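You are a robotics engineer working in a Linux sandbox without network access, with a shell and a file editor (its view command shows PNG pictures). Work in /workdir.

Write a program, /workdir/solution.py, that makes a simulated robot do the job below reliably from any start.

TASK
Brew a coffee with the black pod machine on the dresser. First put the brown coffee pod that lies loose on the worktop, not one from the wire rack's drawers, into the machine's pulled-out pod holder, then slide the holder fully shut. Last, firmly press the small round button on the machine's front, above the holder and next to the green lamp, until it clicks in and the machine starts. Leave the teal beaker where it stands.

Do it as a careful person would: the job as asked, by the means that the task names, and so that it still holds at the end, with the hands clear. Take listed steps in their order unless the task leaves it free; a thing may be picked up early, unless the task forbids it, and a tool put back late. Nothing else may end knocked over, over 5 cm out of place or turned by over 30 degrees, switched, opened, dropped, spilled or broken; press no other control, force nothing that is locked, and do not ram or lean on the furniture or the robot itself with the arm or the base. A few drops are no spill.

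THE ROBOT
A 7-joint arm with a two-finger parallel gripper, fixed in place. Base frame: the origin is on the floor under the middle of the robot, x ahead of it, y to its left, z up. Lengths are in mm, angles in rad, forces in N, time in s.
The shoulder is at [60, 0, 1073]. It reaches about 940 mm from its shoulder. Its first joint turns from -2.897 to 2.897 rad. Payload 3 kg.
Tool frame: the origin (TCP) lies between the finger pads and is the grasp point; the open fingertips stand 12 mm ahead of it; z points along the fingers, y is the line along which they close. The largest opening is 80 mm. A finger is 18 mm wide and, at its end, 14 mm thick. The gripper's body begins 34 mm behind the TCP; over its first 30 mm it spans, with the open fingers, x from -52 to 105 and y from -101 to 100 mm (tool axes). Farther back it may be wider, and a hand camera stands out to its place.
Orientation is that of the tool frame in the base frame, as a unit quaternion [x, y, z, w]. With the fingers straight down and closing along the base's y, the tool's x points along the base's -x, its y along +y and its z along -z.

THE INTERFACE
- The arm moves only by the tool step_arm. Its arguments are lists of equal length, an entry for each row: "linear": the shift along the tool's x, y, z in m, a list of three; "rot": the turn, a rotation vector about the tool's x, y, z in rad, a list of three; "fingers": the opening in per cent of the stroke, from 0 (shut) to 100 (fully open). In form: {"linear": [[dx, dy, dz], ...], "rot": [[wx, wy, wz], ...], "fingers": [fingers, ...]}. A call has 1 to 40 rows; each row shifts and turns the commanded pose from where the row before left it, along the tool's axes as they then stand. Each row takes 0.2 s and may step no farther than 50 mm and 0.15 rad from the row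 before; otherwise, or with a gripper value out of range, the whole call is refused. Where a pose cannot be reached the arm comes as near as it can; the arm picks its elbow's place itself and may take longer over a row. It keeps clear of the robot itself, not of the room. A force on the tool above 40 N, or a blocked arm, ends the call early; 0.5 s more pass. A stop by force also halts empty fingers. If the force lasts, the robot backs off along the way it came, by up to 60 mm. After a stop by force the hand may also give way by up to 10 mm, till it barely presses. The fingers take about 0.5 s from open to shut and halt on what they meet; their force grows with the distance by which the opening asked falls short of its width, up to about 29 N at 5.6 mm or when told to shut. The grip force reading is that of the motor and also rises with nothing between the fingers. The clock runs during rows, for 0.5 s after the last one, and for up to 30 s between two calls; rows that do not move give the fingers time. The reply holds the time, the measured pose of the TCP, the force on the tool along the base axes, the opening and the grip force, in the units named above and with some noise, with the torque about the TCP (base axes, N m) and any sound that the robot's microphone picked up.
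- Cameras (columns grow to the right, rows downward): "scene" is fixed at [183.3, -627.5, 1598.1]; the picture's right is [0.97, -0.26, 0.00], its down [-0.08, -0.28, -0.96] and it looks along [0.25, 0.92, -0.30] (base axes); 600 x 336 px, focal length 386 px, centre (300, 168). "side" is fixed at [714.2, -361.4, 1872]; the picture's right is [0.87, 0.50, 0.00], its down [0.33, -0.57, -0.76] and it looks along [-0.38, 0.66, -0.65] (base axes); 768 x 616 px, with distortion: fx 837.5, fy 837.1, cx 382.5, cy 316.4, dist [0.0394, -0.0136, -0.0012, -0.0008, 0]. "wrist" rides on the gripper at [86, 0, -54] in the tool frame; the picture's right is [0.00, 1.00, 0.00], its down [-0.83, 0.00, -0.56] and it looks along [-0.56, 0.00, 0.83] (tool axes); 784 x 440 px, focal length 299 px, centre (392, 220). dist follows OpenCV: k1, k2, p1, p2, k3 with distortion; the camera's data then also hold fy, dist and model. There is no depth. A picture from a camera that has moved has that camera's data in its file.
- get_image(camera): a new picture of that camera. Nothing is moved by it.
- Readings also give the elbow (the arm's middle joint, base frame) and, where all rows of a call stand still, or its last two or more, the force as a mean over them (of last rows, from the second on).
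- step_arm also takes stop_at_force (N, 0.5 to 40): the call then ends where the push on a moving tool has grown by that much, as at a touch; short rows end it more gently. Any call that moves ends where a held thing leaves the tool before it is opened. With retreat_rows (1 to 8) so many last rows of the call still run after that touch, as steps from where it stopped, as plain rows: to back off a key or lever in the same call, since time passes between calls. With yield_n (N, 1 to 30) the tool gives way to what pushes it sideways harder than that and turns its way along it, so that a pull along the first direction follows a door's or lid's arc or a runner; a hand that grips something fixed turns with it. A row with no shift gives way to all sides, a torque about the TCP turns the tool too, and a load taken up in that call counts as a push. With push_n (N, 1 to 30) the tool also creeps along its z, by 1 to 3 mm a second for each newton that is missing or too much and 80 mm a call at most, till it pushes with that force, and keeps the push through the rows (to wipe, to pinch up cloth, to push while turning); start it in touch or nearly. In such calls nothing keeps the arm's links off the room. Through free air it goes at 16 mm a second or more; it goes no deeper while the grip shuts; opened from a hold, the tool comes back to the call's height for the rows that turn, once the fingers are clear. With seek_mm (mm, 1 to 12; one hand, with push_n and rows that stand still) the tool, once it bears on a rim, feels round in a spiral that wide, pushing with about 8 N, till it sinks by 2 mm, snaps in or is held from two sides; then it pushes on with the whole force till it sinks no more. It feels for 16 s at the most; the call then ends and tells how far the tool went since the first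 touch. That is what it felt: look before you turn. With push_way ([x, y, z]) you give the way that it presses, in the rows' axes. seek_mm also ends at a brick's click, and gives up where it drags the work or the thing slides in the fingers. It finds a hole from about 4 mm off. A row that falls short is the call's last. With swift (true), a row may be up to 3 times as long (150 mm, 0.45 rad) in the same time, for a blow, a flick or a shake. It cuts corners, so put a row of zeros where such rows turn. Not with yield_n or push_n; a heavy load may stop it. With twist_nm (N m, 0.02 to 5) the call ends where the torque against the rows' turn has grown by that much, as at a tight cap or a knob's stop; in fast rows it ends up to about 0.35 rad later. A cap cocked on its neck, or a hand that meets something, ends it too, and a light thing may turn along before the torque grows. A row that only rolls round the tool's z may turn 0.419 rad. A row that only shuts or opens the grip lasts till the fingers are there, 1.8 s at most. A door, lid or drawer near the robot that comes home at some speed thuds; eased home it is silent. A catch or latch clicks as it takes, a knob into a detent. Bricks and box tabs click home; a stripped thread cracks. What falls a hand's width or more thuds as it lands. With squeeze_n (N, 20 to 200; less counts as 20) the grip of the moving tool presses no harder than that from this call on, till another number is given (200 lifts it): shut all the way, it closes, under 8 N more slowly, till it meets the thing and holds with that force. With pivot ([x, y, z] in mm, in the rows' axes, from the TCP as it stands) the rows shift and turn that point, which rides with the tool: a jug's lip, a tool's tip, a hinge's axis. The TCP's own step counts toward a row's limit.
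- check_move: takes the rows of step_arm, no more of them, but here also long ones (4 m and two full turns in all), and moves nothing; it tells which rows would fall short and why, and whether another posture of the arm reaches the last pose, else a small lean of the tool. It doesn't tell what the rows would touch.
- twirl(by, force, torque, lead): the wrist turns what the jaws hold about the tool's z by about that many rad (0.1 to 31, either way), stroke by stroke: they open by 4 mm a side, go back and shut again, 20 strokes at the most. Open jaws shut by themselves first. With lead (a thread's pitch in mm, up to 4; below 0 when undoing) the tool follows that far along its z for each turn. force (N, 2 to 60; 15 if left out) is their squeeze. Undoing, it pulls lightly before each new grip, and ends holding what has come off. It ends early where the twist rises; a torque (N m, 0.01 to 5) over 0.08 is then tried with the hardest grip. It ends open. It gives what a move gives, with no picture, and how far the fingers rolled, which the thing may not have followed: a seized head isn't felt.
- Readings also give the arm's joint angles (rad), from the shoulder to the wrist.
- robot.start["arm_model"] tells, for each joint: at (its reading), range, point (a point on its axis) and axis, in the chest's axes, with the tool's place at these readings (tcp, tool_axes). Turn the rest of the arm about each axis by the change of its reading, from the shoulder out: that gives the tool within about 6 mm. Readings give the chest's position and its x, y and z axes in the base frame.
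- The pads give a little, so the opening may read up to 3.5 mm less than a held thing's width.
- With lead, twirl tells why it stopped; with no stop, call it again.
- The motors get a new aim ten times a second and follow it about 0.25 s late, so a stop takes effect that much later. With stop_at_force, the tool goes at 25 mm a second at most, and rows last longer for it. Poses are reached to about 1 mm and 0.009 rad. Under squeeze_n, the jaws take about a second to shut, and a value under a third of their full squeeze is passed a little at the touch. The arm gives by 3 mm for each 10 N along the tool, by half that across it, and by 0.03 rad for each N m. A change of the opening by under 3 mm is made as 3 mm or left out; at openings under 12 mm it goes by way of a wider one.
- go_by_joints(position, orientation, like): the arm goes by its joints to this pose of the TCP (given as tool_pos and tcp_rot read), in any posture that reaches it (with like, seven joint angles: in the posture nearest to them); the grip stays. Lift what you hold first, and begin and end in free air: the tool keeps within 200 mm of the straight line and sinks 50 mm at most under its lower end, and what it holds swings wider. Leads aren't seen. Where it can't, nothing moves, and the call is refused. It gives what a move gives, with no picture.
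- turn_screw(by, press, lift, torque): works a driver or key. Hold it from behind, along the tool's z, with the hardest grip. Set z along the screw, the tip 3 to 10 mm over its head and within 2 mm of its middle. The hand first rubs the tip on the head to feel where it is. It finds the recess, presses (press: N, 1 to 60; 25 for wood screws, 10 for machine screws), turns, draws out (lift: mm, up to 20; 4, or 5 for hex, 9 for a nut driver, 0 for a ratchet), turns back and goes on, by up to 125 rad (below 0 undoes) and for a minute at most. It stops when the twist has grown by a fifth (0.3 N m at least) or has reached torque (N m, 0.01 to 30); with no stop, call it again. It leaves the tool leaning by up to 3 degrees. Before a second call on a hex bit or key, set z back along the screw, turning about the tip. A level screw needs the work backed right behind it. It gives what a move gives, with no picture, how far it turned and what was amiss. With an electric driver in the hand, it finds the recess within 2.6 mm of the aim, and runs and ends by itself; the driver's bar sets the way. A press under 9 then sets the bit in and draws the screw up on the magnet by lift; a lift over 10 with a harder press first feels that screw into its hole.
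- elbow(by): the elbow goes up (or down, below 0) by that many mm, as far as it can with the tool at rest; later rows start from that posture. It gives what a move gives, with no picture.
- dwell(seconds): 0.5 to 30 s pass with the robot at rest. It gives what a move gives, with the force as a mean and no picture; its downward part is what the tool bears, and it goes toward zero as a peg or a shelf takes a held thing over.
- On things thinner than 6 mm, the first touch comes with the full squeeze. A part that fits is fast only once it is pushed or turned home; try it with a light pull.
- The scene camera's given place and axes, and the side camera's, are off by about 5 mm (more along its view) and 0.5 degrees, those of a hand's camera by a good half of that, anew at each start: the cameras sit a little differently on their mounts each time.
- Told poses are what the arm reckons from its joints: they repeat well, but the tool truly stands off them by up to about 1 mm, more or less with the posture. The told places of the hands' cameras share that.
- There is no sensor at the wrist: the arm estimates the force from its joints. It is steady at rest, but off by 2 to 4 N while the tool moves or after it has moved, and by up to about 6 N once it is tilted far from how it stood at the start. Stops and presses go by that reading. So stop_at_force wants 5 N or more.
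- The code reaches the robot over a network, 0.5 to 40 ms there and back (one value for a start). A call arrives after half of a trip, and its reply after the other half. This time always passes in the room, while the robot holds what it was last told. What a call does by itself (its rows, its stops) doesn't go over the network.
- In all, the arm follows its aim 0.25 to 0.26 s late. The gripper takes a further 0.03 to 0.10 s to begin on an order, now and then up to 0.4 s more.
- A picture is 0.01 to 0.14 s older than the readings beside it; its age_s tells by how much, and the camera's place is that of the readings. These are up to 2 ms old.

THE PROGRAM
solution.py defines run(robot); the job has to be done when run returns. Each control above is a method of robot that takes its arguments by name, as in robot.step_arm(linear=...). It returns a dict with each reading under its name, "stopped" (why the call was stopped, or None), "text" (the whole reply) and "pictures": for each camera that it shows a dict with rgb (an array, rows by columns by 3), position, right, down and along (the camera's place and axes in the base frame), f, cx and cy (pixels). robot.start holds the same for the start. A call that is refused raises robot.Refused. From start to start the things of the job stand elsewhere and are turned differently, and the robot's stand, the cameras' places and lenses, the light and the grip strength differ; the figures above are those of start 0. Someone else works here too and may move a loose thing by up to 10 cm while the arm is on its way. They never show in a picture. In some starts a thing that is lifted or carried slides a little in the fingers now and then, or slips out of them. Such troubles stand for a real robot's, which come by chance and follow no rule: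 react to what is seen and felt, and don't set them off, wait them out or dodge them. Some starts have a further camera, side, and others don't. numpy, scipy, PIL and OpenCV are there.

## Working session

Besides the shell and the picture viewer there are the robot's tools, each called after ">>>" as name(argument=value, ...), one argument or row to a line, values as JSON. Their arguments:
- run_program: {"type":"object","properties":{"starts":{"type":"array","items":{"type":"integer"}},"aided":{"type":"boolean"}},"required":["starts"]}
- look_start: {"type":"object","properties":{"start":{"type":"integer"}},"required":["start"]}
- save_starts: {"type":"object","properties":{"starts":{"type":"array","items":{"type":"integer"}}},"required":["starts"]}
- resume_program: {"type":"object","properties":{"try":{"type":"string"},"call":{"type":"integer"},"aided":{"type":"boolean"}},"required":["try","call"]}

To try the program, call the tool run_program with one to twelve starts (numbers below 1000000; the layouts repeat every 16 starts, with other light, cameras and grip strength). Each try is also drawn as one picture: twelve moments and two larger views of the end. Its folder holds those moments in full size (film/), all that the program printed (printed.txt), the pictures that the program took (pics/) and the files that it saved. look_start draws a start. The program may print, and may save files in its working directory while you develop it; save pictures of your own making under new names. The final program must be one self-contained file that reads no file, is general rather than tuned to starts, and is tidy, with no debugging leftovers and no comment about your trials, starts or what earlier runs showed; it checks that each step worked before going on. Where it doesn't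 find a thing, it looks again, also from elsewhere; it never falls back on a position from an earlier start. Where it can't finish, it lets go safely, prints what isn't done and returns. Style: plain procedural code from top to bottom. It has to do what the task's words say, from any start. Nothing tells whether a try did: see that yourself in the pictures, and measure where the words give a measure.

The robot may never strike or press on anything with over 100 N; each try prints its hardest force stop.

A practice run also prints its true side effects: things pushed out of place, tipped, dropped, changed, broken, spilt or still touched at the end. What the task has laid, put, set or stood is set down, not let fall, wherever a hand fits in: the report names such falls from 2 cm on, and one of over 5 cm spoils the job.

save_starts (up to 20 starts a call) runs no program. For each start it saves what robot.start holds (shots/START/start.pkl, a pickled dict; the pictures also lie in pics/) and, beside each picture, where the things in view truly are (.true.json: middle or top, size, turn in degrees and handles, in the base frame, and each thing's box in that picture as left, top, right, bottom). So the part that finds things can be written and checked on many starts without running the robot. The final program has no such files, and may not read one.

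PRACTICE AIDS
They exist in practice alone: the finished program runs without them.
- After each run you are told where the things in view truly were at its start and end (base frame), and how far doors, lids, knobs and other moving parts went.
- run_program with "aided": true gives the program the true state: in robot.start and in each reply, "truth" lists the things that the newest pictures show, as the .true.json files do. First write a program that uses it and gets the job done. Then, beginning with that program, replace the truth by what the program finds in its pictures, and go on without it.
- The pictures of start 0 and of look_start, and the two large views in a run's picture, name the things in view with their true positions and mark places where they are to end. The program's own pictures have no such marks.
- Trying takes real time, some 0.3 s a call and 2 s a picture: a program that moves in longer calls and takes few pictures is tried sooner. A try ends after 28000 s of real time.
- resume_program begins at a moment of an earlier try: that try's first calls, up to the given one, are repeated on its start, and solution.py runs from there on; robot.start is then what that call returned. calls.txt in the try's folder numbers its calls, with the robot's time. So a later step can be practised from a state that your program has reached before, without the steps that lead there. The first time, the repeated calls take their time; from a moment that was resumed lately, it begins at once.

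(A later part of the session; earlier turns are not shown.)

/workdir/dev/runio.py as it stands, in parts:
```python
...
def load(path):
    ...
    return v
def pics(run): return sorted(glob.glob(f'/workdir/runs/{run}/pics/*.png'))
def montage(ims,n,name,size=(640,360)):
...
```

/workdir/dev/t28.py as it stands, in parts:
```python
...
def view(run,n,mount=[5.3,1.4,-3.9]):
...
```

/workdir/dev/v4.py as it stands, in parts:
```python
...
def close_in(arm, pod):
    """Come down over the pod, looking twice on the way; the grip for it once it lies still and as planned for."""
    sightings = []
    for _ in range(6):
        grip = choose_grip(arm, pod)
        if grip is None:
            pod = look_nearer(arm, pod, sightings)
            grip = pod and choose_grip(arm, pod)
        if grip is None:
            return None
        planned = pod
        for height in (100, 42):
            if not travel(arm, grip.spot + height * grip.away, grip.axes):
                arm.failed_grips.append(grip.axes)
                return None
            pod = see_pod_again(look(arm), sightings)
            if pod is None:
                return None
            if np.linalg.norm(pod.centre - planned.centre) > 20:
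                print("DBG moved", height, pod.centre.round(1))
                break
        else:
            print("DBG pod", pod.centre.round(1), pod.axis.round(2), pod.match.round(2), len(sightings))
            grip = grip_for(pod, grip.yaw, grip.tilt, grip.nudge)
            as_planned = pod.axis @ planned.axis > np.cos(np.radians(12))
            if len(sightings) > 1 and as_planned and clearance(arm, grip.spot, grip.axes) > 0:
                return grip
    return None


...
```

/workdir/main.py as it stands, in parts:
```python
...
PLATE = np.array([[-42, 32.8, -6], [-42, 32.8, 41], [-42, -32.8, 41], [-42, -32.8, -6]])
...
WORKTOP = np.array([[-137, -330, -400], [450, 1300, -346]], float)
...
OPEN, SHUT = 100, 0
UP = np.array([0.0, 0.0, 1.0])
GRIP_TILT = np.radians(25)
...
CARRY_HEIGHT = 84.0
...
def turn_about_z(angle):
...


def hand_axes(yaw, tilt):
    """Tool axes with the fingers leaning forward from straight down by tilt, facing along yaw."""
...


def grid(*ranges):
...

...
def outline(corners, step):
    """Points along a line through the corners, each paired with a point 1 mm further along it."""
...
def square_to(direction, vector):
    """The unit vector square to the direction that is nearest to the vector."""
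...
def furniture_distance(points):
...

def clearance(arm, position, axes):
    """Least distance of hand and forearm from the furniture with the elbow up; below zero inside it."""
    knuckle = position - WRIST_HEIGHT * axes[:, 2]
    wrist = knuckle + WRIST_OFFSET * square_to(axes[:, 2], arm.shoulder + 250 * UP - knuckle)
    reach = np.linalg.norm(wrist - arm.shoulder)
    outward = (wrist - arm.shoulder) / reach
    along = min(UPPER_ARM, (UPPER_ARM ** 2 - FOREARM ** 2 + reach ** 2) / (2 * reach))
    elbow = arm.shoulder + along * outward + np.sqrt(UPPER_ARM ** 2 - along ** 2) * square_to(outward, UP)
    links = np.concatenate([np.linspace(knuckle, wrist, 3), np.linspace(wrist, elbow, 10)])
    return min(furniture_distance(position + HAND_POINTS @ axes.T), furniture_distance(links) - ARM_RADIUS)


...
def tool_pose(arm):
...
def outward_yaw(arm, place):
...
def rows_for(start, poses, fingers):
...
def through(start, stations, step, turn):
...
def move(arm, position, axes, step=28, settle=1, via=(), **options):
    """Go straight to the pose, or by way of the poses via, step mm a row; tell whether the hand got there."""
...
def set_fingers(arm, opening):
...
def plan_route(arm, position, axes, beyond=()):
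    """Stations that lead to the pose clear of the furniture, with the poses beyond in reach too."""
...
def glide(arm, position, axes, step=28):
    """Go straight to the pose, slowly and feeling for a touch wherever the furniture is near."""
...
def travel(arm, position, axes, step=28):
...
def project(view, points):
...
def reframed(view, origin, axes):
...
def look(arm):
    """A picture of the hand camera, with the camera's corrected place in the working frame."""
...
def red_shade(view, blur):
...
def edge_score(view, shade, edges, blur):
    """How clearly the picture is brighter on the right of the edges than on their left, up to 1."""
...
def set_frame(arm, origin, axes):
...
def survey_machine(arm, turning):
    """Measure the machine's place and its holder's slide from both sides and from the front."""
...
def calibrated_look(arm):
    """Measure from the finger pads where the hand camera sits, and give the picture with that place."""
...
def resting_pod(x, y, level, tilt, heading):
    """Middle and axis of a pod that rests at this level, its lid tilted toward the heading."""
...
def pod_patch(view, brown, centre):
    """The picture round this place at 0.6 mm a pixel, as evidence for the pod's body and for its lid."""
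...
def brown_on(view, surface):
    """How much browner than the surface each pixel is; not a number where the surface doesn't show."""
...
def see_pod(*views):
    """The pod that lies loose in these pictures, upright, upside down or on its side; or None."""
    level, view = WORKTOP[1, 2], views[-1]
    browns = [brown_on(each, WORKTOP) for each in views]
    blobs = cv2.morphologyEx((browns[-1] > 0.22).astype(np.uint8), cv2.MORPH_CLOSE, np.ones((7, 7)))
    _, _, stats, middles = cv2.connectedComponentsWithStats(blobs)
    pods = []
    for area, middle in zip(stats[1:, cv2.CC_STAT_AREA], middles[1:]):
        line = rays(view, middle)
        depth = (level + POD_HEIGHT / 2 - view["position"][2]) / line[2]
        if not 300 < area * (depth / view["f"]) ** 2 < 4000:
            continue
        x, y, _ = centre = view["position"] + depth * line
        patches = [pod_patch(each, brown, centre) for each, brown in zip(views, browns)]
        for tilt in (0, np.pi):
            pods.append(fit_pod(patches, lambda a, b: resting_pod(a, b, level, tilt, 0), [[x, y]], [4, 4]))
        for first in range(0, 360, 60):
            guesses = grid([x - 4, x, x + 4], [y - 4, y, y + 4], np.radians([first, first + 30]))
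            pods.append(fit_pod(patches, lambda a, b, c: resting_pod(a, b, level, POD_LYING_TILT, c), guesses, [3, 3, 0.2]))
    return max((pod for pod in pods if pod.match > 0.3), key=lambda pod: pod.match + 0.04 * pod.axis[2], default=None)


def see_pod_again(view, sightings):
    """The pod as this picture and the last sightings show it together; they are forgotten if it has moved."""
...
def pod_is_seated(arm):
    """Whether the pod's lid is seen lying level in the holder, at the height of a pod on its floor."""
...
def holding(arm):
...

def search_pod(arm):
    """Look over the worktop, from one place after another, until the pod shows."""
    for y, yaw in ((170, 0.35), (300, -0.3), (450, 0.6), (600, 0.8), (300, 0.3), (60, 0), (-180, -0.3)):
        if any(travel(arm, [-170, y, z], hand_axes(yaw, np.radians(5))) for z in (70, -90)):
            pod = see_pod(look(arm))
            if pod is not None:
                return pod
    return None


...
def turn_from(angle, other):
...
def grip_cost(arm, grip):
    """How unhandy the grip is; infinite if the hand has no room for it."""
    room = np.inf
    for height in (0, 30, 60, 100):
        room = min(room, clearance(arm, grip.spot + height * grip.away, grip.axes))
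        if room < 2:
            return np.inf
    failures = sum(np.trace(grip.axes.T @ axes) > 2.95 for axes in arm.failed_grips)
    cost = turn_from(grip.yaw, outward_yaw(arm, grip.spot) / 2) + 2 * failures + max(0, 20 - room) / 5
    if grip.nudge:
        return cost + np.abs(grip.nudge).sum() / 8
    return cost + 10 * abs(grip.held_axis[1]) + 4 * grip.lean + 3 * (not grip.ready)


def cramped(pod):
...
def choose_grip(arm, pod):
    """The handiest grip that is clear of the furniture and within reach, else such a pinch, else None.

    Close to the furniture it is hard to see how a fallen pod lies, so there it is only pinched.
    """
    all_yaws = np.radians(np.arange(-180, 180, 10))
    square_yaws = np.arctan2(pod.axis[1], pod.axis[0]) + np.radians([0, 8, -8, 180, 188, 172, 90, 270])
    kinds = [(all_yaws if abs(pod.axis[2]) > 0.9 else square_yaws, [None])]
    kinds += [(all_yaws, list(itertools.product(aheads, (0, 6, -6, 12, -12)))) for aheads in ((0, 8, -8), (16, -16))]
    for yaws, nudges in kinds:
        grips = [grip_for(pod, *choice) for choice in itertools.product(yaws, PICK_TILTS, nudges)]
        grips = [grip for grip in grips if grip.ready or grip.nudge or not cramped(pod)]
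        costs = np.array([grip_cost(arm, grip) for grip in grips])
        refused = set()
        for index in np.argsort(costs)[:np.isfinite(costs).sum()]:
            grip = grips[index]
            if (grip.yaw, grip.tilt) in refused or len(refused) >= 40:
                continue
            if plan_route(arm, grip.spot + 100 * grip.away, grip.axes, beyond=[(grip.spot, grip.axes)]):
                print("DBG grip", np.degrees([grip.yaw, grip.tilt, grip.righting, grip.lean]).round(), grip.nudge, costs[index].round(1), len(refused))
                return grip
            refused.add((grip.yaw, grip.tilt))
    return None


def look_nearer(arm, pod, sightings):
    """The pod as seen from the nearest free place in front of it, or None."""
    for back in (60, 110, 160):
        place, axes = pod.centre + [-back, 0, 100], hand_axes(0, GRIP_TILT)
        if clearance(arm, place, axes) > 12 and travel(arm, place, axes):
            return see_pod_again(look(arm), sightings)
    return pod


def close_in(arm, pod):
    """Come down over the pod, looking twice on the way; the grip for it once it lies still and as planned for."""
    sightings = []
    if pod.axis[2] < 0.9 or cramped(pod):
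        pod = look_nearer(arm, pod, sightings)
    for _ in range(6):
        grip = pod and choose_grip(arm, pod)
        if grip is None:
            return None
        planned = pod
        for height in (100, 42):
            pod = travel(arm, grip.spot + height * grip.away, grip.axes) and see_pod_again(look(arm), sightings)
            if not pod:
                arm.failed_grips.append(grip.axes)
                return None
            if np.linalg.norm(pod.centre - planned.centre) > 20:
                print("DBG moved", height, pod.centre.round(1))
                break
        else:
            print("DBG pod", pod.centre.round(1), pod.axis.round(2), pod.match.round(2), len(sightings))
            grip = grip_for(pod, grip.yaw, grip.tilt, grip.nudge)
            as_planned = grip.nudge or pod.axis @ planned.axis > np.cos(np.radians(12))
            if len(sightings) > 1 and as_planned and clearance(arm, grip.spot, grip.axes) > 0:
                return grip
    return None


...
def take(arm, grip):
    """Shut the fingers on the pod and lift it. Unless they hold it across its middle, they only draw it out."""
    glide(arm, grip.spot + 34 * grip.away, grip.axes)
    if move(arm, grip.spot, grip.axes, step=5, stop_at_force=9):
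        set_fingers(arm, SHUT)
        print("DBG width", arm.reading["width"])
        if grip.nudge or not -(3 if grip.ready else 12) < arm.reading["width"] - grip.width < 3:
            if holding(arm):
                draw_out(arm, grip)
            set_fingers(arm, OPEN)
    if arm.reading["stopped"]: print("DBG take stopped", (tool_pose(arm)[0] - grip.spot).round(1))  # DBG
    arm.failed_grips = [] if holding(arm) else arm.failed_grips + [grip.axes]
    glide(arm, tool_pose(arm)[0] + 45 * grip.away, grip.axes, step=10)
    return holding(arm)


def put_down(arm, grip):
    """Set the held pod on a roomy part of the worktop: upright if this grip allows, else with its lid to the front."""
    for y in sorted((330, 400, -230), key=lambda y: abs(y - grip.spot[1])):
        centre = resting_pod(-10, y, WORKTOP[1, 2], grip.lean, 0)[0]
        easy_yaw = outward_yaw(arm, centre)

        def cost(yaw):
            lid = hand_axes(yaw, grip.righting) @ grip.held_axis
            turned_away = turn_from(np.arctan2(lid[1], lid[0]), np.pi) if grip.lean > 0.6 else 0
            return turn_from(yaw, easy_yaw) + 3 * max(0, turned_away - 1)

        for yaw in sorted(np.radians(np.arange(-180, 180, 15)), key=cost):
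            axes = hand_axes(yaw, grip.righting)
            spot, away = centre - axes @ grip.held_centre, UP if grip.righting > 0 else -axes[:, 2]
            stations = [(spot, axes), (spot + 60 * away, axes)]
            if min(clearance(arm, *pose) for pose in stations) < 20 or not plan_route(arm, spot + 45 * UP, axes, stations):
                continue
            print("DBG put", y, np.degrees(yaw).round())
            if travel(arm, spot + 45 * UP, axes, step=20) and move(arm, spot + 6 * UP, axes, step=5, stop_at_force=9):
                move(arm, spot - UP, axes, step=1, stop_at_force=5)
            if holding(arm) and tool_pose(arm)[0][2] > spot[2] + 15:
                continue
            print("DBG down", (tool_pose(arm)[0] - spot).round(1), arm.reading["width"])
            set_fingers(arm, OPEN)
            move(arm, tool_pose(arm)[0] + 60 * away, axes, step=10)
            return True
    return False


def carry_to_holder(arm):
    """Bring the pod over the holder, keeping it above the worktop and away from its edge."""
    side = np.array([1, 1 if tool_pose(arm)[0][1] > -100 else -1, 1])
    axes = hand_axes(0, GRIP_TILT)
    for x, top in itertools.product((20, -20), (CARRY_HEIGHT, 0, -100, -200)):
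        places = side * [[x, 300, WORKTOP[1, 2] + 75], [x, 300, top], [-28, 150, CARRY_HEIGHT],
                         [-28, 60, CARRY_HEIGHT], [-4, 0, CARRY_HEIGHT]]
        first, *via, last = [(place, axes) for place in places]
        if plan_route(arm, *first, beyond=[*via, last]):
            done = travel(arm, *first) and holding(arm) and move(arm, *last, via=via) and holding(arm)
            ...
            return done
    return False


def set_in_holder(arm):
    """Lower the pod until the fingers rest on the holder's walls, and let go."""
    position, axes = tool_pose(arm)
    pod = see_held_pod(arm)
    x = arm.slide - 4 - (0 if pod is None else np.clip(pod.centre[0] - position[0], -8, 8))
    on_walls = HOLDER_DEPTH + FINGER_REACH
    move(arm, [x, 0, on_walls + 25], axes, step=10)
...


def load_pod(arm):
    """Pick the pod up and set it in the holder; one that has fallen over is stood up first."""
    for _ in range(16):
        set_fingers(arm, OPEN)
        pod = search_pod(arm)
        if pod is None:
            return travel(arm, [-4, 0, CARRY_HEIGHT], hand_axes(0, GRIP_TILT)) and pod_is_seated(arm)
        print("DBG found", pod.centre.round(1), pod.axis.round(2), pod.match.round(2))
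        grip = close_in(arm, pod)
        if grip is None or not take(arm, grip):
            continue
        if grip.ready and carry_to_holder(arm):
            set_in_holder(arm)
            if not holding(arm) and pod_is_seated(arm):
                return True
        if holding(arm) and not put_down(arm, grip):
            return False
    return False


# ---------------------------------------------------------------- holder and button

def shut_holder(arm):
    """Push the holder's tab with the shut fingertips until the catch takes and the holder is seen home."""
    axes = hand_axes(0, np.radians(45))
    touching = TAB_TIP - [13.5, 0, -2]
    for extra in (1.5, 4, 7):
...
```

```bash
cd /workdir; c(){ sed 's/DBG //; s/  */ /g; s/\[ /[/g' | cut -c1-150; }; grep . runs/025_start402/printed.txt | grep -v "DBG width\|DBG down\|DBG found" | sed -n 5,75p | c
```

```text
grip [40. 25. 25. 0.] None 0.1 0
moved 42 [-76.9 323.6 -331. ]
grip [30. 25. 25. 0.] None 0.0 0
pod [-77.4 323.3 -331. ] [0. 0. 1.] 1.07 3
DROP [-28.0, 105.0, 84.0] [([-36.0, 60.0, -326.0], 75)]
carry ended 20 0 [-27. 61. 84.] 79.9 None
grip [160. -60. -48. 80.] (8, 0) 5.7 0
pod [-35. 60.4 -327.1] [0.03 -0.97 0.26] 0.47 3
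drawn [-27. 48. 2.] 30.0 None
grip [-19. 25. 25. 90.] None 20.1 0
pod [-62.7 113.4 -327.1] [-0.33 -0.91 0.26] 0.64 3
put 330 -30.0
grip [63. 25. -48. 2.] None 3.7 0
pod [-9. 334.1 -327.1] [-0.44 -0.86 0.26] 1.13 3
put 330 150.0
grip [30. 25. 25. 0.] None 0.0 0
pod [-10. 332. -331.] [0. 0. 1.] 0.99 2
DROP [20.0, 300.0, -27.0] [([24.0, 305.0, -330.0], 0)]
carry ended 20 0 [13. 279. 12.] 79.9 None
grip [30. 25. 25. 0.] None 0.0 0
pod [23.6 305.9 -331. ] [0. 0. 1.] 1.0 2
DROP [-21.0, 171.0, 72.0] [([59.0, 216.0, -330.0], 180)]
carry ended 20 0 [-28. 126. 83.] 79.9 None
grip [140. -60. 25. 95.] None 13.9 0
pod [59.9 216. -331. ] [0. 0. -1.] 0.71 3
put 330 75.0
grip [84. 0. 25. 50.] None 7.4 14
pod [-25.7 326.4 -327.1] [0.1 0.96 0.26] 0.69 3
put 330 75.0
grip [91. 0. 25. 50.] None 7.5 16
pod [-26.3 344.6 -327.1] [-0.05 0.96 0.26] 0.71 3
put 330 75.0
grip [81. 0. 25. 50.] None 7.4 12
pod [-10.4 345.6 -327.1] [0.12 0.96 0.26] 0.7 3
put 330 75.0
grip [69. 0. 25. 50.] None 9.6 4
pod [7.6 341.5 -327.1] [0.4 0.88 0.26] 0.72 3
put 330 75.0
grip [63. 0. 25. 50.] None 10.4 2
pod [6.3 338. -327.1] [0.51 0.82 0.26] 0.71 3
put 330 75.0
grip [74. 0. 25. 50.] None 7.2 8
pod [-12.7 345.2 -327.1] [0.24 0.94 0.26] 0.71 3
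put 330 75.0
grip [86. 0. 25. 50.] None 7.4 14
pod [-19.4 346.4 -327.1] [0.05 0.96 0.26] 0.68 3
put 330 75.0
grip [80. 0. 25. 50.] None 7.3 12
pod [-8.1 346.1 -327.1] [0.17 0.95 0.26] 0.71 3
put 330 75.0
grip [80. 0. 25. 50.] None 7.3 12
pod [-11.3 346.1 -327.1] [0.15 0.95 0.26] 0.7 3
put 330 75.0
grip [77. 0. 25. 50.] None 7.3 9
pod [-9.6 344.7 -327.1] [0.19 0.95 0.26] 0.71 3
put 330 75.0
grip [70. 0. 25. 50.] None 8.9 5
pod [5.1 342.3 -327.1] [0.36 0.9 0.26] 0.72 3
put 330 75.0
grip [84. 0. 25. 50.] None 7.4 14
pod [-21.3 345.5 -327.1] [0.1 0.96 0.26] 0.7 3
put 330 75.0
grip [74. 0. 25. 50.] None 7.2 8
pod [-4.2 344. -327.1] [0.24 0.94 0.26] 0.72 3
put 330 75.0
grip [84. 0. 25. 50.] None 7.4 14
pod [-15.6 347.2 -327.1] [0.1 0.96 0.26] 0.7 3
put 330 75.0
grip [74. 0. 25. 50.] None 7.2 8
pod [-4.6 345.7 -327.1] [0.24 0.94 0.26] 0.72 3
put 330 75.0
```

```bash
cd /workdir/dev; python - <<'E'
from runio import *
import main as S
o=np.array([426,320,1256.])
ims=[]
for p in pics('025_start402'):
    if 'wrist' not in p: continue
    v=S.reframed(load(p),o,np.eye(3))
    if np.linalg.norm(v['position']-[-258,139,118])<15 and len(ims)<8:
        c=S.project(v,[-42,0,20]); k=2
        M=np.array([[k,0,150-k*c[0]],[0,k,150-k*c[1]]]); im=cv2.warpAffine(v['rgb'],M,(300,300))
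        q=S.project(v,S.PLATE)@M[:,:2].T+M[:,2]; cv2.polylines(im,[q.astype(np.int32)],True,(255,0,255))
        cv2.putText(im,p.split('/')[-1][:4],(5,20),0,0.7,(255,255,0),2); ims.append(im)
montage(ims,4,'c1.png',(300,300))
E
```

```text
(no output)
```

View /workdir/c1.png

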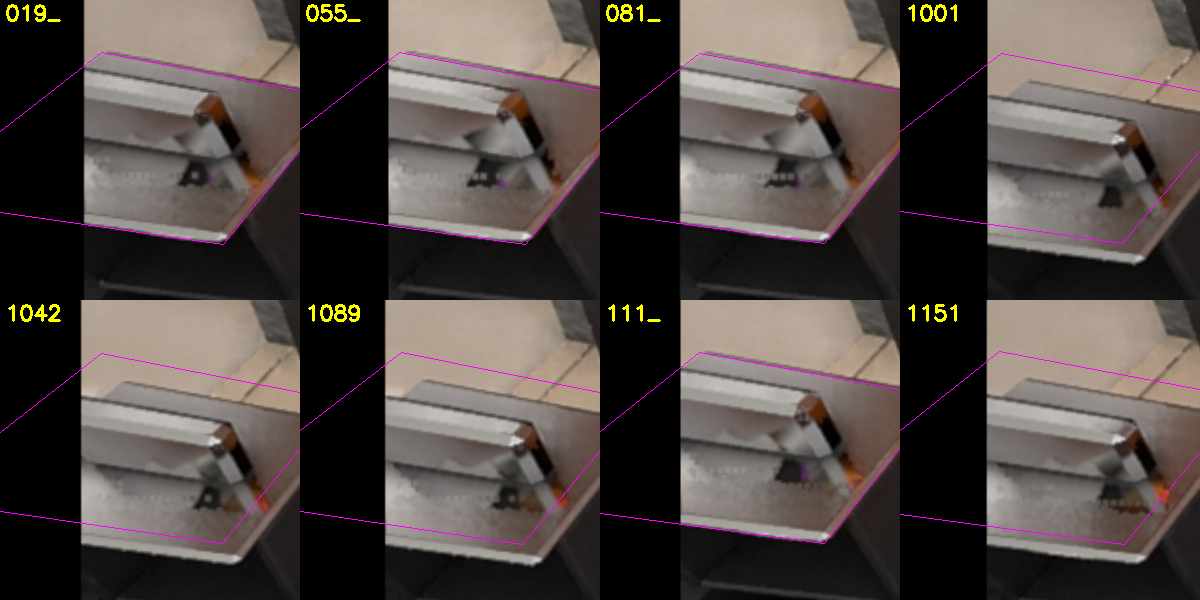

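```bash
cd /workdir/dev; python - <<'E'
from runio import *
import main as S
o=np.array([426,320,1256.])
P=sorted([p for p in pics('025_start402') if 'wrist' in p],key=lambda p:int(p.split('/')[-1].split('_')[0]))
for p in P[:60]:
    v=S.reframed(load(p),o,np.eye(3))
    n=p.split('/')[-1].split('_')[0]
    if np.linalg.norm(v['position']-[-258,139,118])<15:
        sh=S.red_shade(v,1.5); e=S.outline(S.PLATE[[1,0]],2)
        e=S.outline(np.array([[-42,32.8,41],[-42,10,41]]),2)
        sc=[S.edge_score(v,sh,e+[s,0,0],1.5) for s in range(-4,30)]
        print(n,'slide',np.argmax(sc)-4)
    else: print(n,v['position'].round(),end=' ; ')
E
```

```text
000 [-307.  -54.  284.] ; 002 [-277. -168.  187.] ; 004 [-190. -307.  186.] ; 008 [-229.   80.  141.] ; 011 [-224.  -91.  141.] ; 014 [-174.   -4.  116.] ; 019 slide 0
024 [-185.  335. -204.] ; 027 [-185.  335. -261.] ; 032 [-165.  274. -202.] ; 035 [-165.  273. -262.] ; 055 slide -1
059 [-198.   60. -216.] ; 065 [-128.   95. -168.] ; 068 [ -80.   78. -197.] ; 081 slide 0
084 [-225.  112. -216.] ; 089 [-158.  146. -214.] ; 092 [-158.  145. -272.] ; 111 slide 0
115 [-174.  332. -218.] ; 120 [ -62.  232. -210.] ; 124 [ -62.  232. -269.] ; 152 slide -1
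157 [-100.  280. -203.] ; 160 [ -98.  280. -261.] ; 178 slide -1
182 [ -64.  254. -204.] ; 186 [ -66.  254. -260.] ; 205 slide 0
208 [-163.  211. -217.] ; 214 [ -12.  274. -168.] ; 217 [  27.  243. -197.] ; 234 slide 0
237 [-189.  326. -217.] ; 271 [ -33.  255. -168.] ; 274 [ -33.  255. -226.] ; 295 slide 0
298 [-190.  345. -216.] ; 335 [ -24.  272. -169.] ; 340 [ -25.  272. -227.] ; 358 slide 3
361 [-174.  344. -218.] ; 391 [ -22.  274. -168.] ; 394 [ -22.  273. -227.] ; 412 slide 3
415 [-156.  340. -217.] ; 427 [ -19.  274. -168.] ; 432 [ -19.  275. -226.] ; 453 slide 3
456 [-157.  338. -216.] ; 465 [ -26.  274. -167.] ; 471 [ -26.  275. -225.] ; 491 slide 14
494 [-176.  344. -217.] ; 515 [ -33.  275. -168.] ; 518 [ -33.  276. -226.] ; 536 slide 15
539 [-182.  346. -217.] ; 573 [ -26.  273. -168.] ; 
```

```bash
cd /workdir/dev; python - <<'E'
from runio import *
import main as S
from types import SimpleNamespace as N
arm=N(shoulder=np.array([60-426,-320,1073-1256.]))
def parts(position,axes):
    knuckle = position - S.WRIST_HEIGHT * axes[:, 2]
    wrist = knuckle + S.WRIST_OFFSET * S.square_to(axes[:, 2], arm.shoulder + 250 * S.UP - knuckle)
    reach = np.linalg.norm(wrist - arm.shoulder)
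    outward = (wrist - arm.shoulder) / reach
    along = min(S.UPPER_ARM, (S.UPPER_ARM ** 2 - S.FOREARM ** 2 + reach ** 2) / (2 * reach))
    elbow = arm.shoulder + along * outward + np.sqrt(S.UPPER_ARM ** 2 - along ** 2) * S.square_to(outward, S.UP)
    return wrist.round(),elbow.round(),round(reach),round(S.furniture_distance(np.linspace(wrist,elbow,20))-62)
for p,y,t in (((-26,345,-326),91,0),((-26,345,-226),91,0),((-10,330,-320),75,25),((-10,330,-275),75,25),((-86,345,-227),0,25),((6,338,-326),63,0),((20,300,-271),0,25),((20,300,0),0,25),((20,300,-150),0,25)):
    print(p,y,t,parts(np.array(p,float),S.hand_axes(np.radians(y),np.radians(t))))
E
awk '$1>=225 && $1<=275' ../runs/025_start402/calls.txt | grep -v check_move | cut -c1-80 | tr '\n' ';'
```

```text
(-26, 345, -326) 91 0 (array([ -66.,  267., -119.]), array([-238.,  -71.,  -14.]), 662, 52)
(-26, 345, -226) 91 0 (array([-66., 267., -19.]), array([-245.,  -83.,    6.]), 679, 40)
(-10, 330, -320) 75 25 (array([ -81.,  181., -167.]), array([-247., -110.,   38.]), 576, 30)
(-10, 330, -275) 75 25 (array([ -80.,  180., -123.]), array([-254., -125.,   54.]), 579, 32)
(-86, 345, -227) 0 25 (array([-189.,  259.,  -47.]), array([-300., -105.,   54.]), 620, 117)
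(6, 338, -326) 63 0 (array([ -37.,  261., -119.]), array([-225.,  -71.,  -25.]), 671, 38)
(20, 300, -271) 0 25 (array([-93., 217., -95.]), array([-259., -111.,   45.]), 608, 45)
(20, 300, 0) 0 25 (array([-104.,  222.,  170.]), array([-267., -116.,   52.]), 698, 76)
(20, 300, -150) 0 25 (array([-98., 219.,  23.]), array([-272., -131.,   67.]), 636, 46)
238 267.6 s step_arm;239 268.7 s elbow;240 268.7 s get_image;242 272.9 s step_arm;243 273.0 s get_image;244 277.3 s step_arm;245 279.5 s step_arm;246 281.0 s step_arm;247 282.8 s step_arm;252 284.6 s step_arm;253 285.4 s elbow;254 287.7 s step_arm;255 289.9 s step_arm;256 291.2 s step_arm;257 293.1 s step_arm;258 294.3 s step_arm;260 298.1 s step_arm;261 299.0 s elbow;262 299.0 s get_image;264 302.9 s step_arm;265 302.9 s get_image;
```

```bash
cd /workdir/dev; cat >> runio.py <<'E'
def npics(run): return sorted([p for p in pics(run) if 'wrist' in p],key=lambda p:int(p.split('/')[-1].split('_')[0]))
def fview(p,o,yaw,mount):
    import main as S
    v=load(p); y=v['right']; z=-0.56*v['down']+0.83*v['along']; z/=np.linalg.norm(z); x=np.cross(y,z)
    v['position']=v['position']+np.c_[x,y,z]@mount; v['finger_row']=305
    return S.reframed(v,np.array(o,float),S.turn_about_z(np.radians(yaw+180)))
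def mount_of(run):
    import re
    return sum(np.array(re.search(r'\[(.*)\]',l).group(1).split(),float) for l in open(f'/workdir/runs/{run}/printed.txt') if l.startswith('DBG mount'))
def patch_pair(v,c):
    import main as S
    pa=S.pod_patch(v,S.brown_on(v,S.WORKTOP),np.array(c,float)); zoom=pa['f']/v['f']
    M=np.c_[zoom*np.eye(2),[pa['cx']-v['cx']*zoom,pa['cy']-v['cy']*zoom]]
    return [cv2.warpAffine(v['rgb'],M,(200,200)),np.dstack([(pa['body']*127+128).astype(np.uint8)]*3)]
E
python - <<'E'
from runio import *
import main as S
np.set_printoptions(precision=2,suppress=True)
ims=[]
for run,o,yaw,c,sl in (('025_start400',(570,103,1256),-135,(-25,100,-331),slice(-4,-2)),('025_start404',(711,174,1256),-135,(117,218,-331),slice(-4,None))):
    for p in npics(run)[sl]:
        v=fview(p,o,yaw,mount_of(run)); pod=S.see_pod(v); print(p[-14:],v['position'].round(),pod and (pod.centre,pod.axis,pod.match))
        ims+=patch_pair(v,c)
montage(ims,4,'c1.png',(300,300))
E
```

```text
/359_wrist.png [-255.  135.  114.] (array([ -21.96,   99.12, -331.  ]), array([0., 0., 1.]), np.float64(0.662417626953125))
/363_wrist.png [-183.   96. -221.] None
/323_wrist.png [-254.  140.  117.] (array([ 110.73,  212.45, -327.15]), array([-0.12,  0.96,  0.26]), np.float64(0.569545625))
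/326_wrist.png [-154.  215. -216.] (array([ 112.33,  215.83, -331.  ]), array([0., 0., 1.]), np.float64(0.311305126953125))
/333_wrist.png [  16.  265. -166.] (array([ 120.93,  217.31, -331.  ]), array([ 0.,  0., -1.]), np.float64(0.763861669921875))
/337_wrist.png [  62.  247. -195.] (array([ 119.38,  217.76, -327.15]), array([-0.88,  0.4 ,  0.26]), np.float64(0.8484508007812499))
```

View /workdir/c1.png

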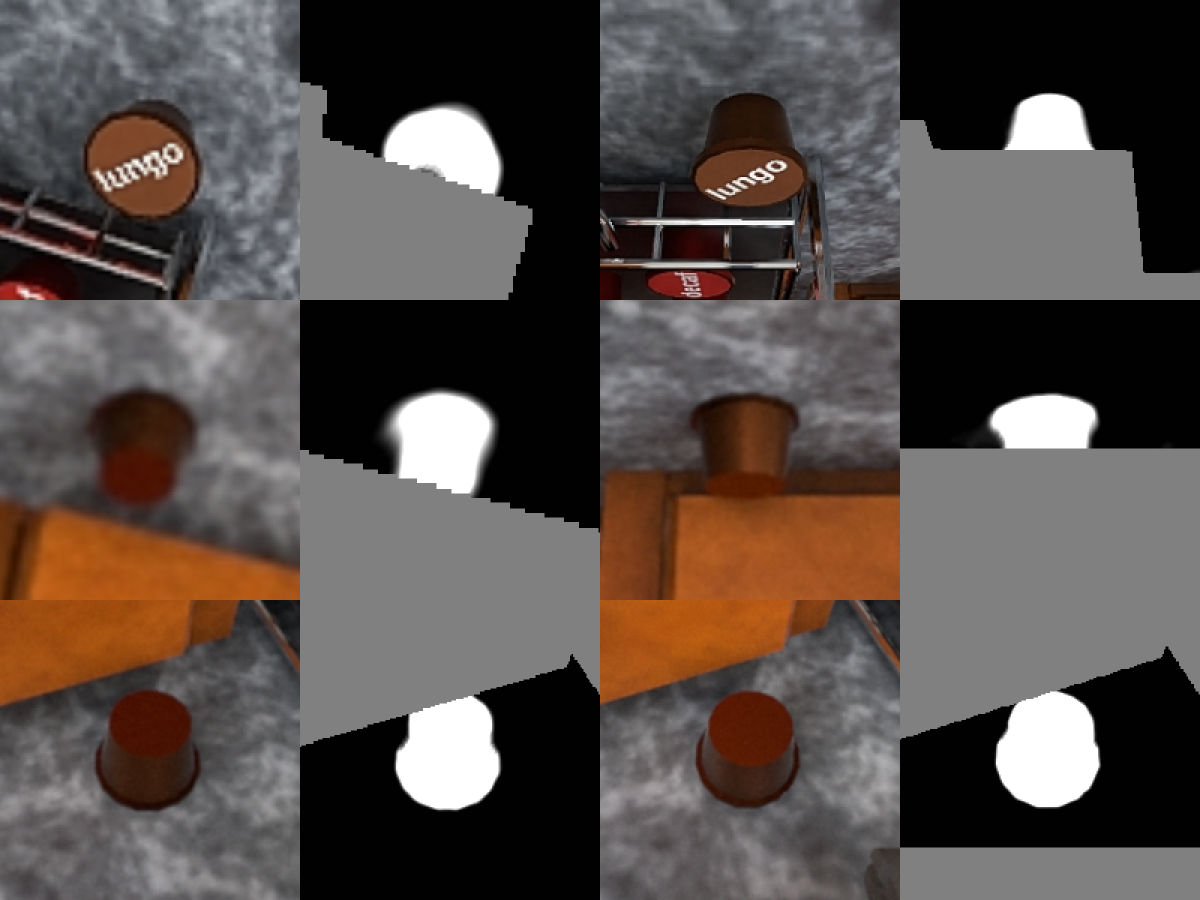

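```bash
cd /workdir; python - <<'E'
s=open('main.py').read()
def rep(a,b):
    global s
    assert s.count(a)==1,(s.count(a),a)
    s=s.replace(a,b)
rep("pods if pod.match > 0.3)","pods if pod.match > 0.18)")
rep("if not 300 < area * (depth / view[\"f\"]) ** 2 < 4000:","if not 250 < area * (depth / view[\"f\"]) ** 2 < 4000:")
rep('''            pod = see_pod(look(arm))
            if pod is not None:
                return pod
''','''            pod = see_pod_again(look(arm), sightings)
            if pod is not None:
                return pod
''')
rep("def search_pod(arm):","def search_pod(arm, sightings):")
rep('''            return see_pod_again(look(arm), sightings)
    return pod
''','''            return see_pod_again(look(arm), sightings) or pod
    return pod
''')
rep('''def close_in(arm, pod):''','''def close_in(arm, pod, sightings):''')
rep('''    sightings = []
    if pod.axis[2] < 0.9 or cramped(pod):
        pod = look_nearer(arm, pod, sightings)
    for _ in range(6):
        grip = pod and choose_grip(arm, pod)
''','''    if pod.axis[2] < 0.9 or cramped(pod):
        pod = look_nearer(arm, pod, sightings)
    else:
        sightings.clear()
    for _ in range(6):
        grip = choose_grip(arm, pod)
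''')
rep('''            pod = travel(arm, grip.spot + height * grip.away, grip.axes) and see_pod_again(look(arm), sightings)
            if not pod:
''','''            there = travel(arm, grip.spot + height * grip.away, grip.axes)
            pod = there and (see_pod_again(look(arm), sightings) or grip.nudge and pod)
            if not pod:
''')
rep('''            as_planned = grip.nudge or pod.axis @ planned.axis > np.cos(np.radians(12))
            if len(sightings) > 1 and as_planned and clearance(arm, grip.spot, grip.axes) > 0:
''','''            as_planned = len(sightings) > 1 and pod.axis @ planned.axis > np.cos(np.radians(12))
            if (as_planned or grip.nudge) and clearance(arm, grip.spot, grip.axes) > 0:
''')
rep("(0, 6, -6, 12, -12)","(0, 8, -8, 13, -13, 18, -18)")
rep("return cost + np.abs(grip.nudge).sum() / 8","return cost + np.square(grip.nudge).sum() / 80")
a=s.index('def put_down(');b=s.index('def carry_to_holder(')
s=s[:a]+'''def put_down(arm, grip):
    """Set the held pod on a roomy part of the worktop: upright if this grip allows, else with its lid to the front."""
    def cost(choice):
        x, y, yaw = choice
        easy_yaw = outward_yaw(arm, np.array([x, y, 0]))
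        lid = hand_axes(yaw, grip.righting) @ grip.held_axis
        turned_away = turn_from(np.arctan2(lid[1], lid[0]), np.pi + easy_yaw / 2) if grip.lean > 0.6 else 0
        return abs(y - grip.spot[1]) / 300 - x / 40 + turn_from(yaw, easy_yaw) / 2 + 3 * max(0, turned_away - 0.8)

    for x, y, yaw in sorted(grid((0, -35), (280, 350, 430, -240), np.radians(np.arange(-180, 180, 15))), key=cost):
        axes = hand_axes(yaw, grip.righting)
        spot = resting_pod(x, y, WORKTOP[1, 2], grip.lean, 0)[0] - axes @ grip.held_centre
        away = UP if grip.righting > 0 else -axes[:, 2]
        stations = [(spot, axes), (spot + 60 * away, axes)]
        if min(clearance(arm, *pose) for pose in stations) < 20 or not plan_route(arm, spot + 35 * UP, axes, stations):
            continue
        print("DBG put", x, y, np.degrees(yaw).round())
        if travel(arm, spot + 35 * UP, axes, step=20) and move(arm, spot + 6 * UP, axes, step=5, stop_at_force=9):
            move(arm, spot - UP, axes, step=1, stop_at_force=5)
        if holding(arm) and tool_pose(arm)[0][2] > spot[2] + 15:
            continue
        print("DBG down", (tool_pose(arm)[0] - spot).round(1), arm.reading["width"])
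        set_fingers(arm, OPEN)
        glide(arm, tool_pose(arm)[0] + 60 * away, axes, step=10)
        return True
    return False


'''+s[b:]
rep("    x = arm.slide - 4 - (0 if pod is None else np.clip(pod.centre[0] - position[0], -8, 8))\n",
    "    x = min(5, arm.slide - 4 - (0 if pod is None else np.clip(pod.centre[0] - position[0], -8, 8)))\n")
a=s.index('def load_pod(');b=s.index('# ---------------------------------------------------------------- holder and button')
s=s[:a]+'''def load_pod(arm):
    """Pick the pod up and set it in the holder; one that has fallen over is stood up first."""
    misses = 0
    for _ in range(16):
        set_fingers(arm, OPEN)
        sightings = []
        pod = search_pod(arm, sightings)
        if pod is None:
            return travel(arm, [-4, 0, CARRY_HEIGHT], hand_axes(0, GRIP_TILT)) and pod_is_seated(arm)
        print("DBG found", pod.centre.round(1), pod.axis.round(2), pod.match.round(2))
        grip = close_in(arm, pod, sightings)
        misses = 0 if grip else misses + 1
        if misses == 4:
            return False
        if grip is None or not take(arm, grip):
            continue
        if grip.ready and carry_to_holder(arm):
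            set_in_holder(arm)
            if not holding(arm) and pod_is_seated(arm):
                return True
        if holding(arm) and not put_down(arm, grip):
            return False
    return False


'''+s[b:]
open('main.py','w').write(s)
E
grep -n "Refused\|def " main.py | wc -l; grep -n "DROP\|dwell" runs/025_start400/calls.txt runs/025_start402/calls.txt runs/025_start404/calls.txt; sed -n 34,42p runs/025_start404/calls.txt
```

```text
76
runs/025_start400/calls.txt:36:36 39.6 s dwell
runs/025_start400/calls.txt:60:60 69.5 s dwell
runs/025_start402/calls.txt:42:42 46.8 s dwell
runs/025_start402/calls.txt:147:147 186.2 s dwell
runs/025_start402/calls.txt:172:172 215.3 s dwell
runs/025_start404/calls.txt:39:39 41.5 s dwell
34 35.2 s step_arm
35 35.2 s check_move
36 35.3 s check_move
37 36.8 s step_arm
38 38.0 s step_arm
39 41.5 s dwell
40 41.5 s get_image
41 41.5 s get_image
42 43.2 s step_arm
```

```bash
cd /workdir; python - <<'E'
s=open('main.py').read()
def rep(a,b):
    global s
    assert s.count(a)==1,(s.count(a),a)
    s=s.replace(a,b)
rep('''        if holding(arm) and not put_down(arm, grip):
            return False
    return False
''','''        if holding(arm):
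            if not put_down(arm, grip):
                return False
            if grip.ready:
                survey_machine(arm, turning=False)
    return False
''')
open('main.py','w').write(s)
E
cat > dev/resume.py <<'E'


# ---- DEV HARNESS
def locate_machine(arm):
    here = np.array(arm.reading["tool_pos"])
    o, yaw = min(FRAMES, key=lambda f: np.linalg.norm(np.array(f[2]) - (here - f[0]) @ turn_about_z(np.radians(f[1] + 180))))[:2]
    set_frame(arm, np.array(o, float), turn_about_z(np.radians(yaw + 180)))
    set_fingers(arm, OPEN)
    travel(arm, [-130, 60, 140], hand_axes(-0.25, np.radians(30)))
    calibrated_look(arm); calibrated_look(arm)
    return survey_machine(arm, turning=True)
def shut_holder(arm): return True
def start_machine(arm): return True
FRAMES = [((570, 103, 1256), -135, (-27, 61, 85)), ((426, 320, 1256), 180, (-28, 126, 83)), ((711, 174, 1256), -135, (20, 300, -186))]
E
cat main.py dev/resume.py > solution.py; python -c "import solution"
```

```text
(no output)
```

>>> resume_program(
  try="025_start400",
  call=60,
)

```text
start 400: the program ran to its end; ended at 125 s after 71 calls; force stops 0; side effects: coffee pod h7 was dropped, not set down; picture: runs/026_start400/film.png
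truly, at the start (base frame, mm): coffee pod middle [401.0, 282.0, 925.0], turned 118.0 degrees; coffee machine holder top [570.0, 103.0, 1256.0], turned -135.0 degrees; pod holder middle [561.0, 94.0, 1268.0], slid to 85.0 (shut 0.0, open 85.0); coffee button middle [620.0, 111.0, 1344.0], slid to -0.0 (shut 0.0, open 3.0)
truly, at the end (base frame, mm): coffee pod middle [423.0, 147.0, 925.0], turned -180.0 degrees; coffee machine holder top [570.0, 103.0, 1256.0], turned -135.0 degrees; pod holder middle [561.0, 94.0, 1268.0], slid to 85.0 (shut 0.0, open 85.0); coffee button middle [620.0, 111.0, 1344.0], slid to -0.0 (shut 0.0, open 3.0); coffee pod middle [559.0, 191.0, 939.0], turned -135.0 degrees; coffee pod middle [608.0, 141.0, 939.0], turned -135.0 degrees; coffee pod middle [608.0, 141.0, 1022.0], turned -135.0 degrees; coffee pod middle [608.0, 240.0, 939.0], turned -135.0 degrees; coffee pod middle [608.0, 240.0, 1022.0], turned -135.0 degrees; coffee pod middle [658.0, 92.0, 939.0], turned -135.0 degrees; coffee pod middle [658.0, 191.0, 939.0], turned -135.0 degrees; coffee pod middle [658.0, 92.0, 1022.0], turned -135.0 degrees; coffee pod middle [658.0, 191.0, 1022.0], turned -135.0 degrees; espresso beaker middle [629.0, 163.0, 1154.0], turned -135.0 degrees; coffee pod middle [707.0, 141.0, 939.0], turned -135.0 degrees; lower pod drawer middle [702.0, 235.0, 928.0], slid to 0.0 (shut 0.0, open 200.0)
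truly, parts that move: pod holder slides from 0 (shut) to 85 (open) mm: 85 at the start, 85 to 85 on the way, 85 at the end; coffee button slides from 0 (shut) to 3 (open) mm: -0 at the start, -0 to -0 on the way, -0 at the end; right china cupboard door turns from 0 (shut) to 100 (open) degrees: 0 at the start, 0 to 0 on the way, 0 at the end; upper pod drawer slides from 0 (shut) to 200 (open) mm: 0 at the start, 0 to 0 on the way, 0 at the end; tea light drawer slides from 0 (shut) to 205 (open) mm: 0 at the start, 0 to 0 on the way, 0 at the end; battery drawer slides from 0 (shut) to 394 (open) mm: 0 at the start, 0 to 0 on the way, 0 at the end; lower pod drawer slides from 0 (shut) to 200 (open) mm: 0 at the start, 0 to 0 on the way, 0 at the end
DBG mount [-0.1 -0.7  0.7] 0.84
DBG mount [-0.2  0.   0. ] 0.84
DBG machine [ 41.86 -29.3   87.81   0.01  -0.79] [0.84 0.81]
DBG found [ -23.    98.9 -331. ] [0. 0. 1.] 0.7
DBG grip [-180.  -60.  -48.   12.] (0, -8) 6.2 0
DBG pod [ -24.7   99.4 -331. ] [0. 0. 1.] 0.6 4
DBG width 44.8
DBG drawn [-47.  27.   1.] 44.8 None
Not done: put the pod into the holder, shut the holder, start the machine
```

>>> resume_program(
  try="025_start404",
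  call=39,
)

```text
start 404: the program ran to its end; ended at 358 s after 202 calls; force stops 1, the hardest at 48 N; side effects: none; picture: runs/027_start404/film.png
truly, at the start (base frame, mm): coffee pod middle [419.0, 368.0, 925.0], turned 162.0 degrees; coffee machine holder top [711.0, 174.0, 1256.0], turned -135.0 degrees; pod holder middle [703.0, 165.0, 1268.0], slid to 85.0 (shut 0.0, open 85.0); coffee button middle [762.0, 182.0, 1344.0], slid to -0.0 (shut 0.0, open 3.0)
truly, at the end (base frame, mm): coffee pod middle [709.0, 178.0, 1271.0], turned 29.0 degrees; coffee machine holder top [713.0, 174.0, 1256.0], turned -135.0 degrees; pod holder middle [704.0, 166.0, 1268.0], slid to 84.9 (shut 0.0, open 85.0); coffee button middle [763.0, 182.0, 1344.0], slid to -0.0 (shut 0.0, open 3.0); espresso beaker middle [772.0, 234.0, 1154.0], turned -135.0 degrees; pod coffee machine middle [850.0, 311.0, 1235.0], turned -45.0 degrees; mug middle [860.0, 379.0, 1536.0], turned -39.0 degrees; mug middle [956.0, 279.0, 1536.0], turned -48.0 degrees; coffee pod middle [751.0, 213.0, 1022.0], turned -135.0 degrees; coffee pod middle [800.0, 163.0, 1022.0], turned -135.0 degrees
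truly, parts that move: pod holder slides from 0 (shut) to 85 (open) mm: 85 at the start, 84.9 to 85 on the way, 84.9 at the end; coffee button slides from 0 (shut) to 3 (open) mm: -0 at the start, -0 to -0 on the way, -0 at the end; right china cupboard door turns from 0 (shut) to 100 (open) degrees: 0 at the start, 0 to 0 on the way, 0 at the end; upper pod drawer slides from 0 (shut) to 200 (open) mm: 0 at the start, 0 to 0 on the way, 0 at the end; tea light drawer slides from 0 (shut) to 205 (open) mm: 0 at the start, 0 to 0 on the way, -0 at the end; battery drawer slides from 0 (shut) to 394 (open) mm: 0 at the start, 0 to 0 on the way, 0 at the end; clothes peg drawer slides from 0 (shut) to 205 (open) mm: 0 at the start, 0 to 0 on the way, 0 at the end; lower pod drawer slides from 0 (shut) to 200 (open) mm: 0 at the start, 0 to 0 on the way, 0 at the end
DBG mount [ 0.9  0.8 -1.9] 0.78
DBG mount [0. 0. 0.] 0.8
DBG machine [ 40.43 -30.26  87.7   -0.    -0.24] [0.78 0.74]
DBG found [ 106.9  214.4 -327.1] [ 0.92 -0.31  0.26] 0.6
DBG grip [170. -60.  25.  95.] (16, -18) 13.7 0
DBG pod [ 119.1  217.1 -331. ] [ 0.  0. -1.] 0.66 4
DBG width 0.0
DBG found [ 124.7  223.8 -327.1] [0.96 0.07 0.26] 0.45
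DBG grip [170. -60. -48.  87.] (8, -13) 11.5 0
DBG pod [ 128.4  229.3 -331. ] [0. 0. 1.] 0.46 4
DBG grip [-180.  -60.  -48.   12.] (0, -13) 10.3 0
DBG pod [ 134.1  229.  -327.1] [-0.92  0.31  0.26] 0.61 6
DBG take stopped [-15.5  10.6   5.3]
DBG found [ 124.3  224.7 -327.1] [0.96 0.1  0.26] 0.44
DBG grip [170. -60. -48.  87.] (8, -13) 13.4 0
DBG pod [ 127.7  229.9 -331. ] [0. 0. 1.] 0.46 4
DBG width 38.0
DBG drawn [-52.  14.   2.] 38.0 None
DBG found [  69.8  251.4 -327.1] [ 0.94 -0.24  0.26] 0.64
DBG grip [-10.  25. -48. 107.] None 11.6 0
DBG pod [  79.8  255.1 -331. ] [ 0.  0. -1.] 0.73 4
DBG width 41.6
DBG put -35.0 350.0 75.0
DBG down [ 0.2 -0.  -1.2] 41.6
DBG found [ -40.8  361.5 -327.1] [-0.33 -0.91  0.26] 0.83
DBG grip [ 70.  25. -48.   2.] None 4.3 0
DBG pod [ -41.   362.8 -327.1] [-0.36 -0.9   0.26] 1.0 4
DBG width 44.7
DBG put 0.0 350.0 90.0
DBG down [ 0.1 -0.1  0.9] 44.7
DBG found [   2.5  350.1 -331. ] [0. 0. 1.] 0.87
DBG grip [ 0. 25. 25.  0.] None 0.0 0
DBG pod [   0.4  351.5 -331. ] [0. 0. 1.] 1.01 2
DBG width 44.5
DBG held [ -3.6   0.  -17.7] 2.9 0.79
DBG lowered [-0.6 -0.2 48.3] 44.5
DBG seated [0.76 4.   0.  ] 0.84
The coffee is brewing.
```

>>> resume_program(
  try="025_start402",
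  call=172,
)

```text
start 402: the program ran to its end; ended at 270 s after 81 calls; force stops 0; side effects: coffee pod h7 was dropped, not set down; picture: runs/028_start402/film.png
truly, at the start (base frame, mm): coffee pod middle [318.0, 722.0, 925.0], turned 69.0 degrees; coffee machine holder top [426.0, 320.0, 1256.0], turned 180.0 degrees; pod holder middle [414.0, 320.0, 1268.0], slid to 85.0 (shut 0.0, open 85.0); coffee button middle [467.0, 290.0, 1344.0], slid to -0.0 (shut 0.0, open 3.0)
truly, at the end (base frame, mm): coffee pod middle [394.0, 606.0, 929.0], turned 42.0 degrees; coffee machine holder top [440.0, 320.0, 1256.0], turned 180.0 degrees; pod holder middle [427.0, 320.0, 1268.0], slid to 71.1 (shut 0.0, open 85.0); coffee button middle [467.0, 290.0, 1344.0], slid to -0.0 (shut 0.0, open 3.0); coffee pod middle [480.0, 390.0, 939.0], turned -180.0 degrees; tea light drawer middle [678.0, 628.0, 984.0], slid to 0.0 (shut 0.0, open 205.0); coffee pod middle [480.0, 320.0, 1022.0], turned -180.0 degrees; coffee pod middle [480.0, 320.0, 939.0], turned -180.0 degrees; coffee pod middle [550.0, 320.0, 1022.0], turned -180.0 degrees; coffee pod middle [550.0, 320.0, 939.0], turned -180.0 degrees; espresso beaker middle [510.0, 320.0, 1154.0], turned 180.0 degrees; upper pod drawer middle [612.0, 320.0, 1011.0], slid to 0.0 (shut 0.0, open 200.0); lower pod drawer middle [612.0, 320.0, 928.0], slid to 0.0 (shut 0.0, open 200.0); coffee pod middle [480.0, 250.0, 1022.0], turned -180.0 degrees; coffee pod middle [480.0, 250.0, 939.0], turned -180.0 degrees; wire pod rack middle [620.0, 320.0, 1000.0], turned -90.0 degrees
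truly, parts that move: pod holder slides from 0 (shut) to 85 (open) mm: 85 at the start, 71.1 to 85 on the way, 71.1 at the end; coffee button slides from 0 (shut) to 3 (open) mm: -0 at the start, -0 to -0 on the way, -0 at the end; upper pod drawer slides from 0 (shut) to 200 (open) mm: 0 at the start, 0 to 0 on the way, 0 at the end; battery drawer slides from 0 (shut) to 394 (open) mm: 0 at the start, 0 to 0 on the way, 0 at the end; tea light drawer slides from 0 (shut) to 205 (open) mm: 0 at the start, 0 to 0 on the way, 0 at the end; clothes peg drawer slides from 0 (shut) to 205 (open) mm: 0 at the start, 0 to 0 on the way, 0 at the end; lower pod drawer slides from 0 (shut) to 200 (open) mm: -0 at the start, -0 to -0 on the way, 0 at the end; teaspoon drawer slides from 0 (shut) to 394 (open) mm: 0 at the start, 0 to 0 on the way, 0 at the end
DBG mount [ 1.2  1.8 -1. ] 0.81
DBG mount [ 0.   0.  -0.1] 0.81
DBG machine [ 39.57 -30.46  87.44   0.    -0.14] [0.8 0.7]
DBG found [  48.5  212.6 -327.1] [ 0.93 -0.26  0.26] 0.65
DBG grip [140. -60.  25.  95.] None 14.2 0
DBG pod [  60.7  217.  -331. ] [ 0.  0. -1.] 0.69 4
DBG width 36.6
DBG put -35.0 280.0 -135.0
DBG down [ 0.2 -0.1 -0.6] 36.6
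Not done: put the pod into the holder, shut the holder, start the machine
```

```bash
cd /workdir; grep -n step_arm runs/026_start400/calls.txt | tail -3; grep -n step_arm runs/028_start402/calls.txt | tail -3; tail -2 runs/026_start400/calls.txt; cat > dev/probe.py <<'E'


def run(robot):
    np.set_printoptions(precision=2, suppress=True)
    arm = SimpleNamespace(robot=robot, reading=robot.start, heard="", fingers=OPEN, mount=np.zeros(3), slide=0.0, failed_grips=[])
    o, yaw = ((570, 103, 1256), -135) if robot.start["tool_pos"][1] < 350 else ((426, 320, 1256), 180)
    set_frame(arm, np.array(o, float), turn_about_z(np.radians(yaw + 180)))
    p, axes = tool_pose(arm)
    print(p, axes.round(2).tolist(), arm.reading["joint angles"], clearance(arm, p, axes), [j["range"] for j in robot.start.get("arm_model", {}).get("joints", [])])
    global in_reach
    def in_reach(arm, stations):
        start = tool_pose(arm)
        r = arm.robot.check_move(**rows_for(start, through(start, stations, 200, 0.6), arm.fingers))
        print([s[0].round().tolist() for s in stations], r["text"][:330])
        return "would fall short" not in r
    print(plan_route(arm, [-170, 170, 70], hand_axes(0.35, 0.09)) is not None)
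E
cat main.py dev/probe.py > solution.py
```

```text
97:97 120.4 s step_arm
98:98 121.9 s step_arm
99:99 123.1 s step_arm
219:219 264.0 s step_arm
220:220 265.9 s step_arm
221:221 267.1 s step_arm
130 125.3 s check_move
131 125.4 s check_move
```

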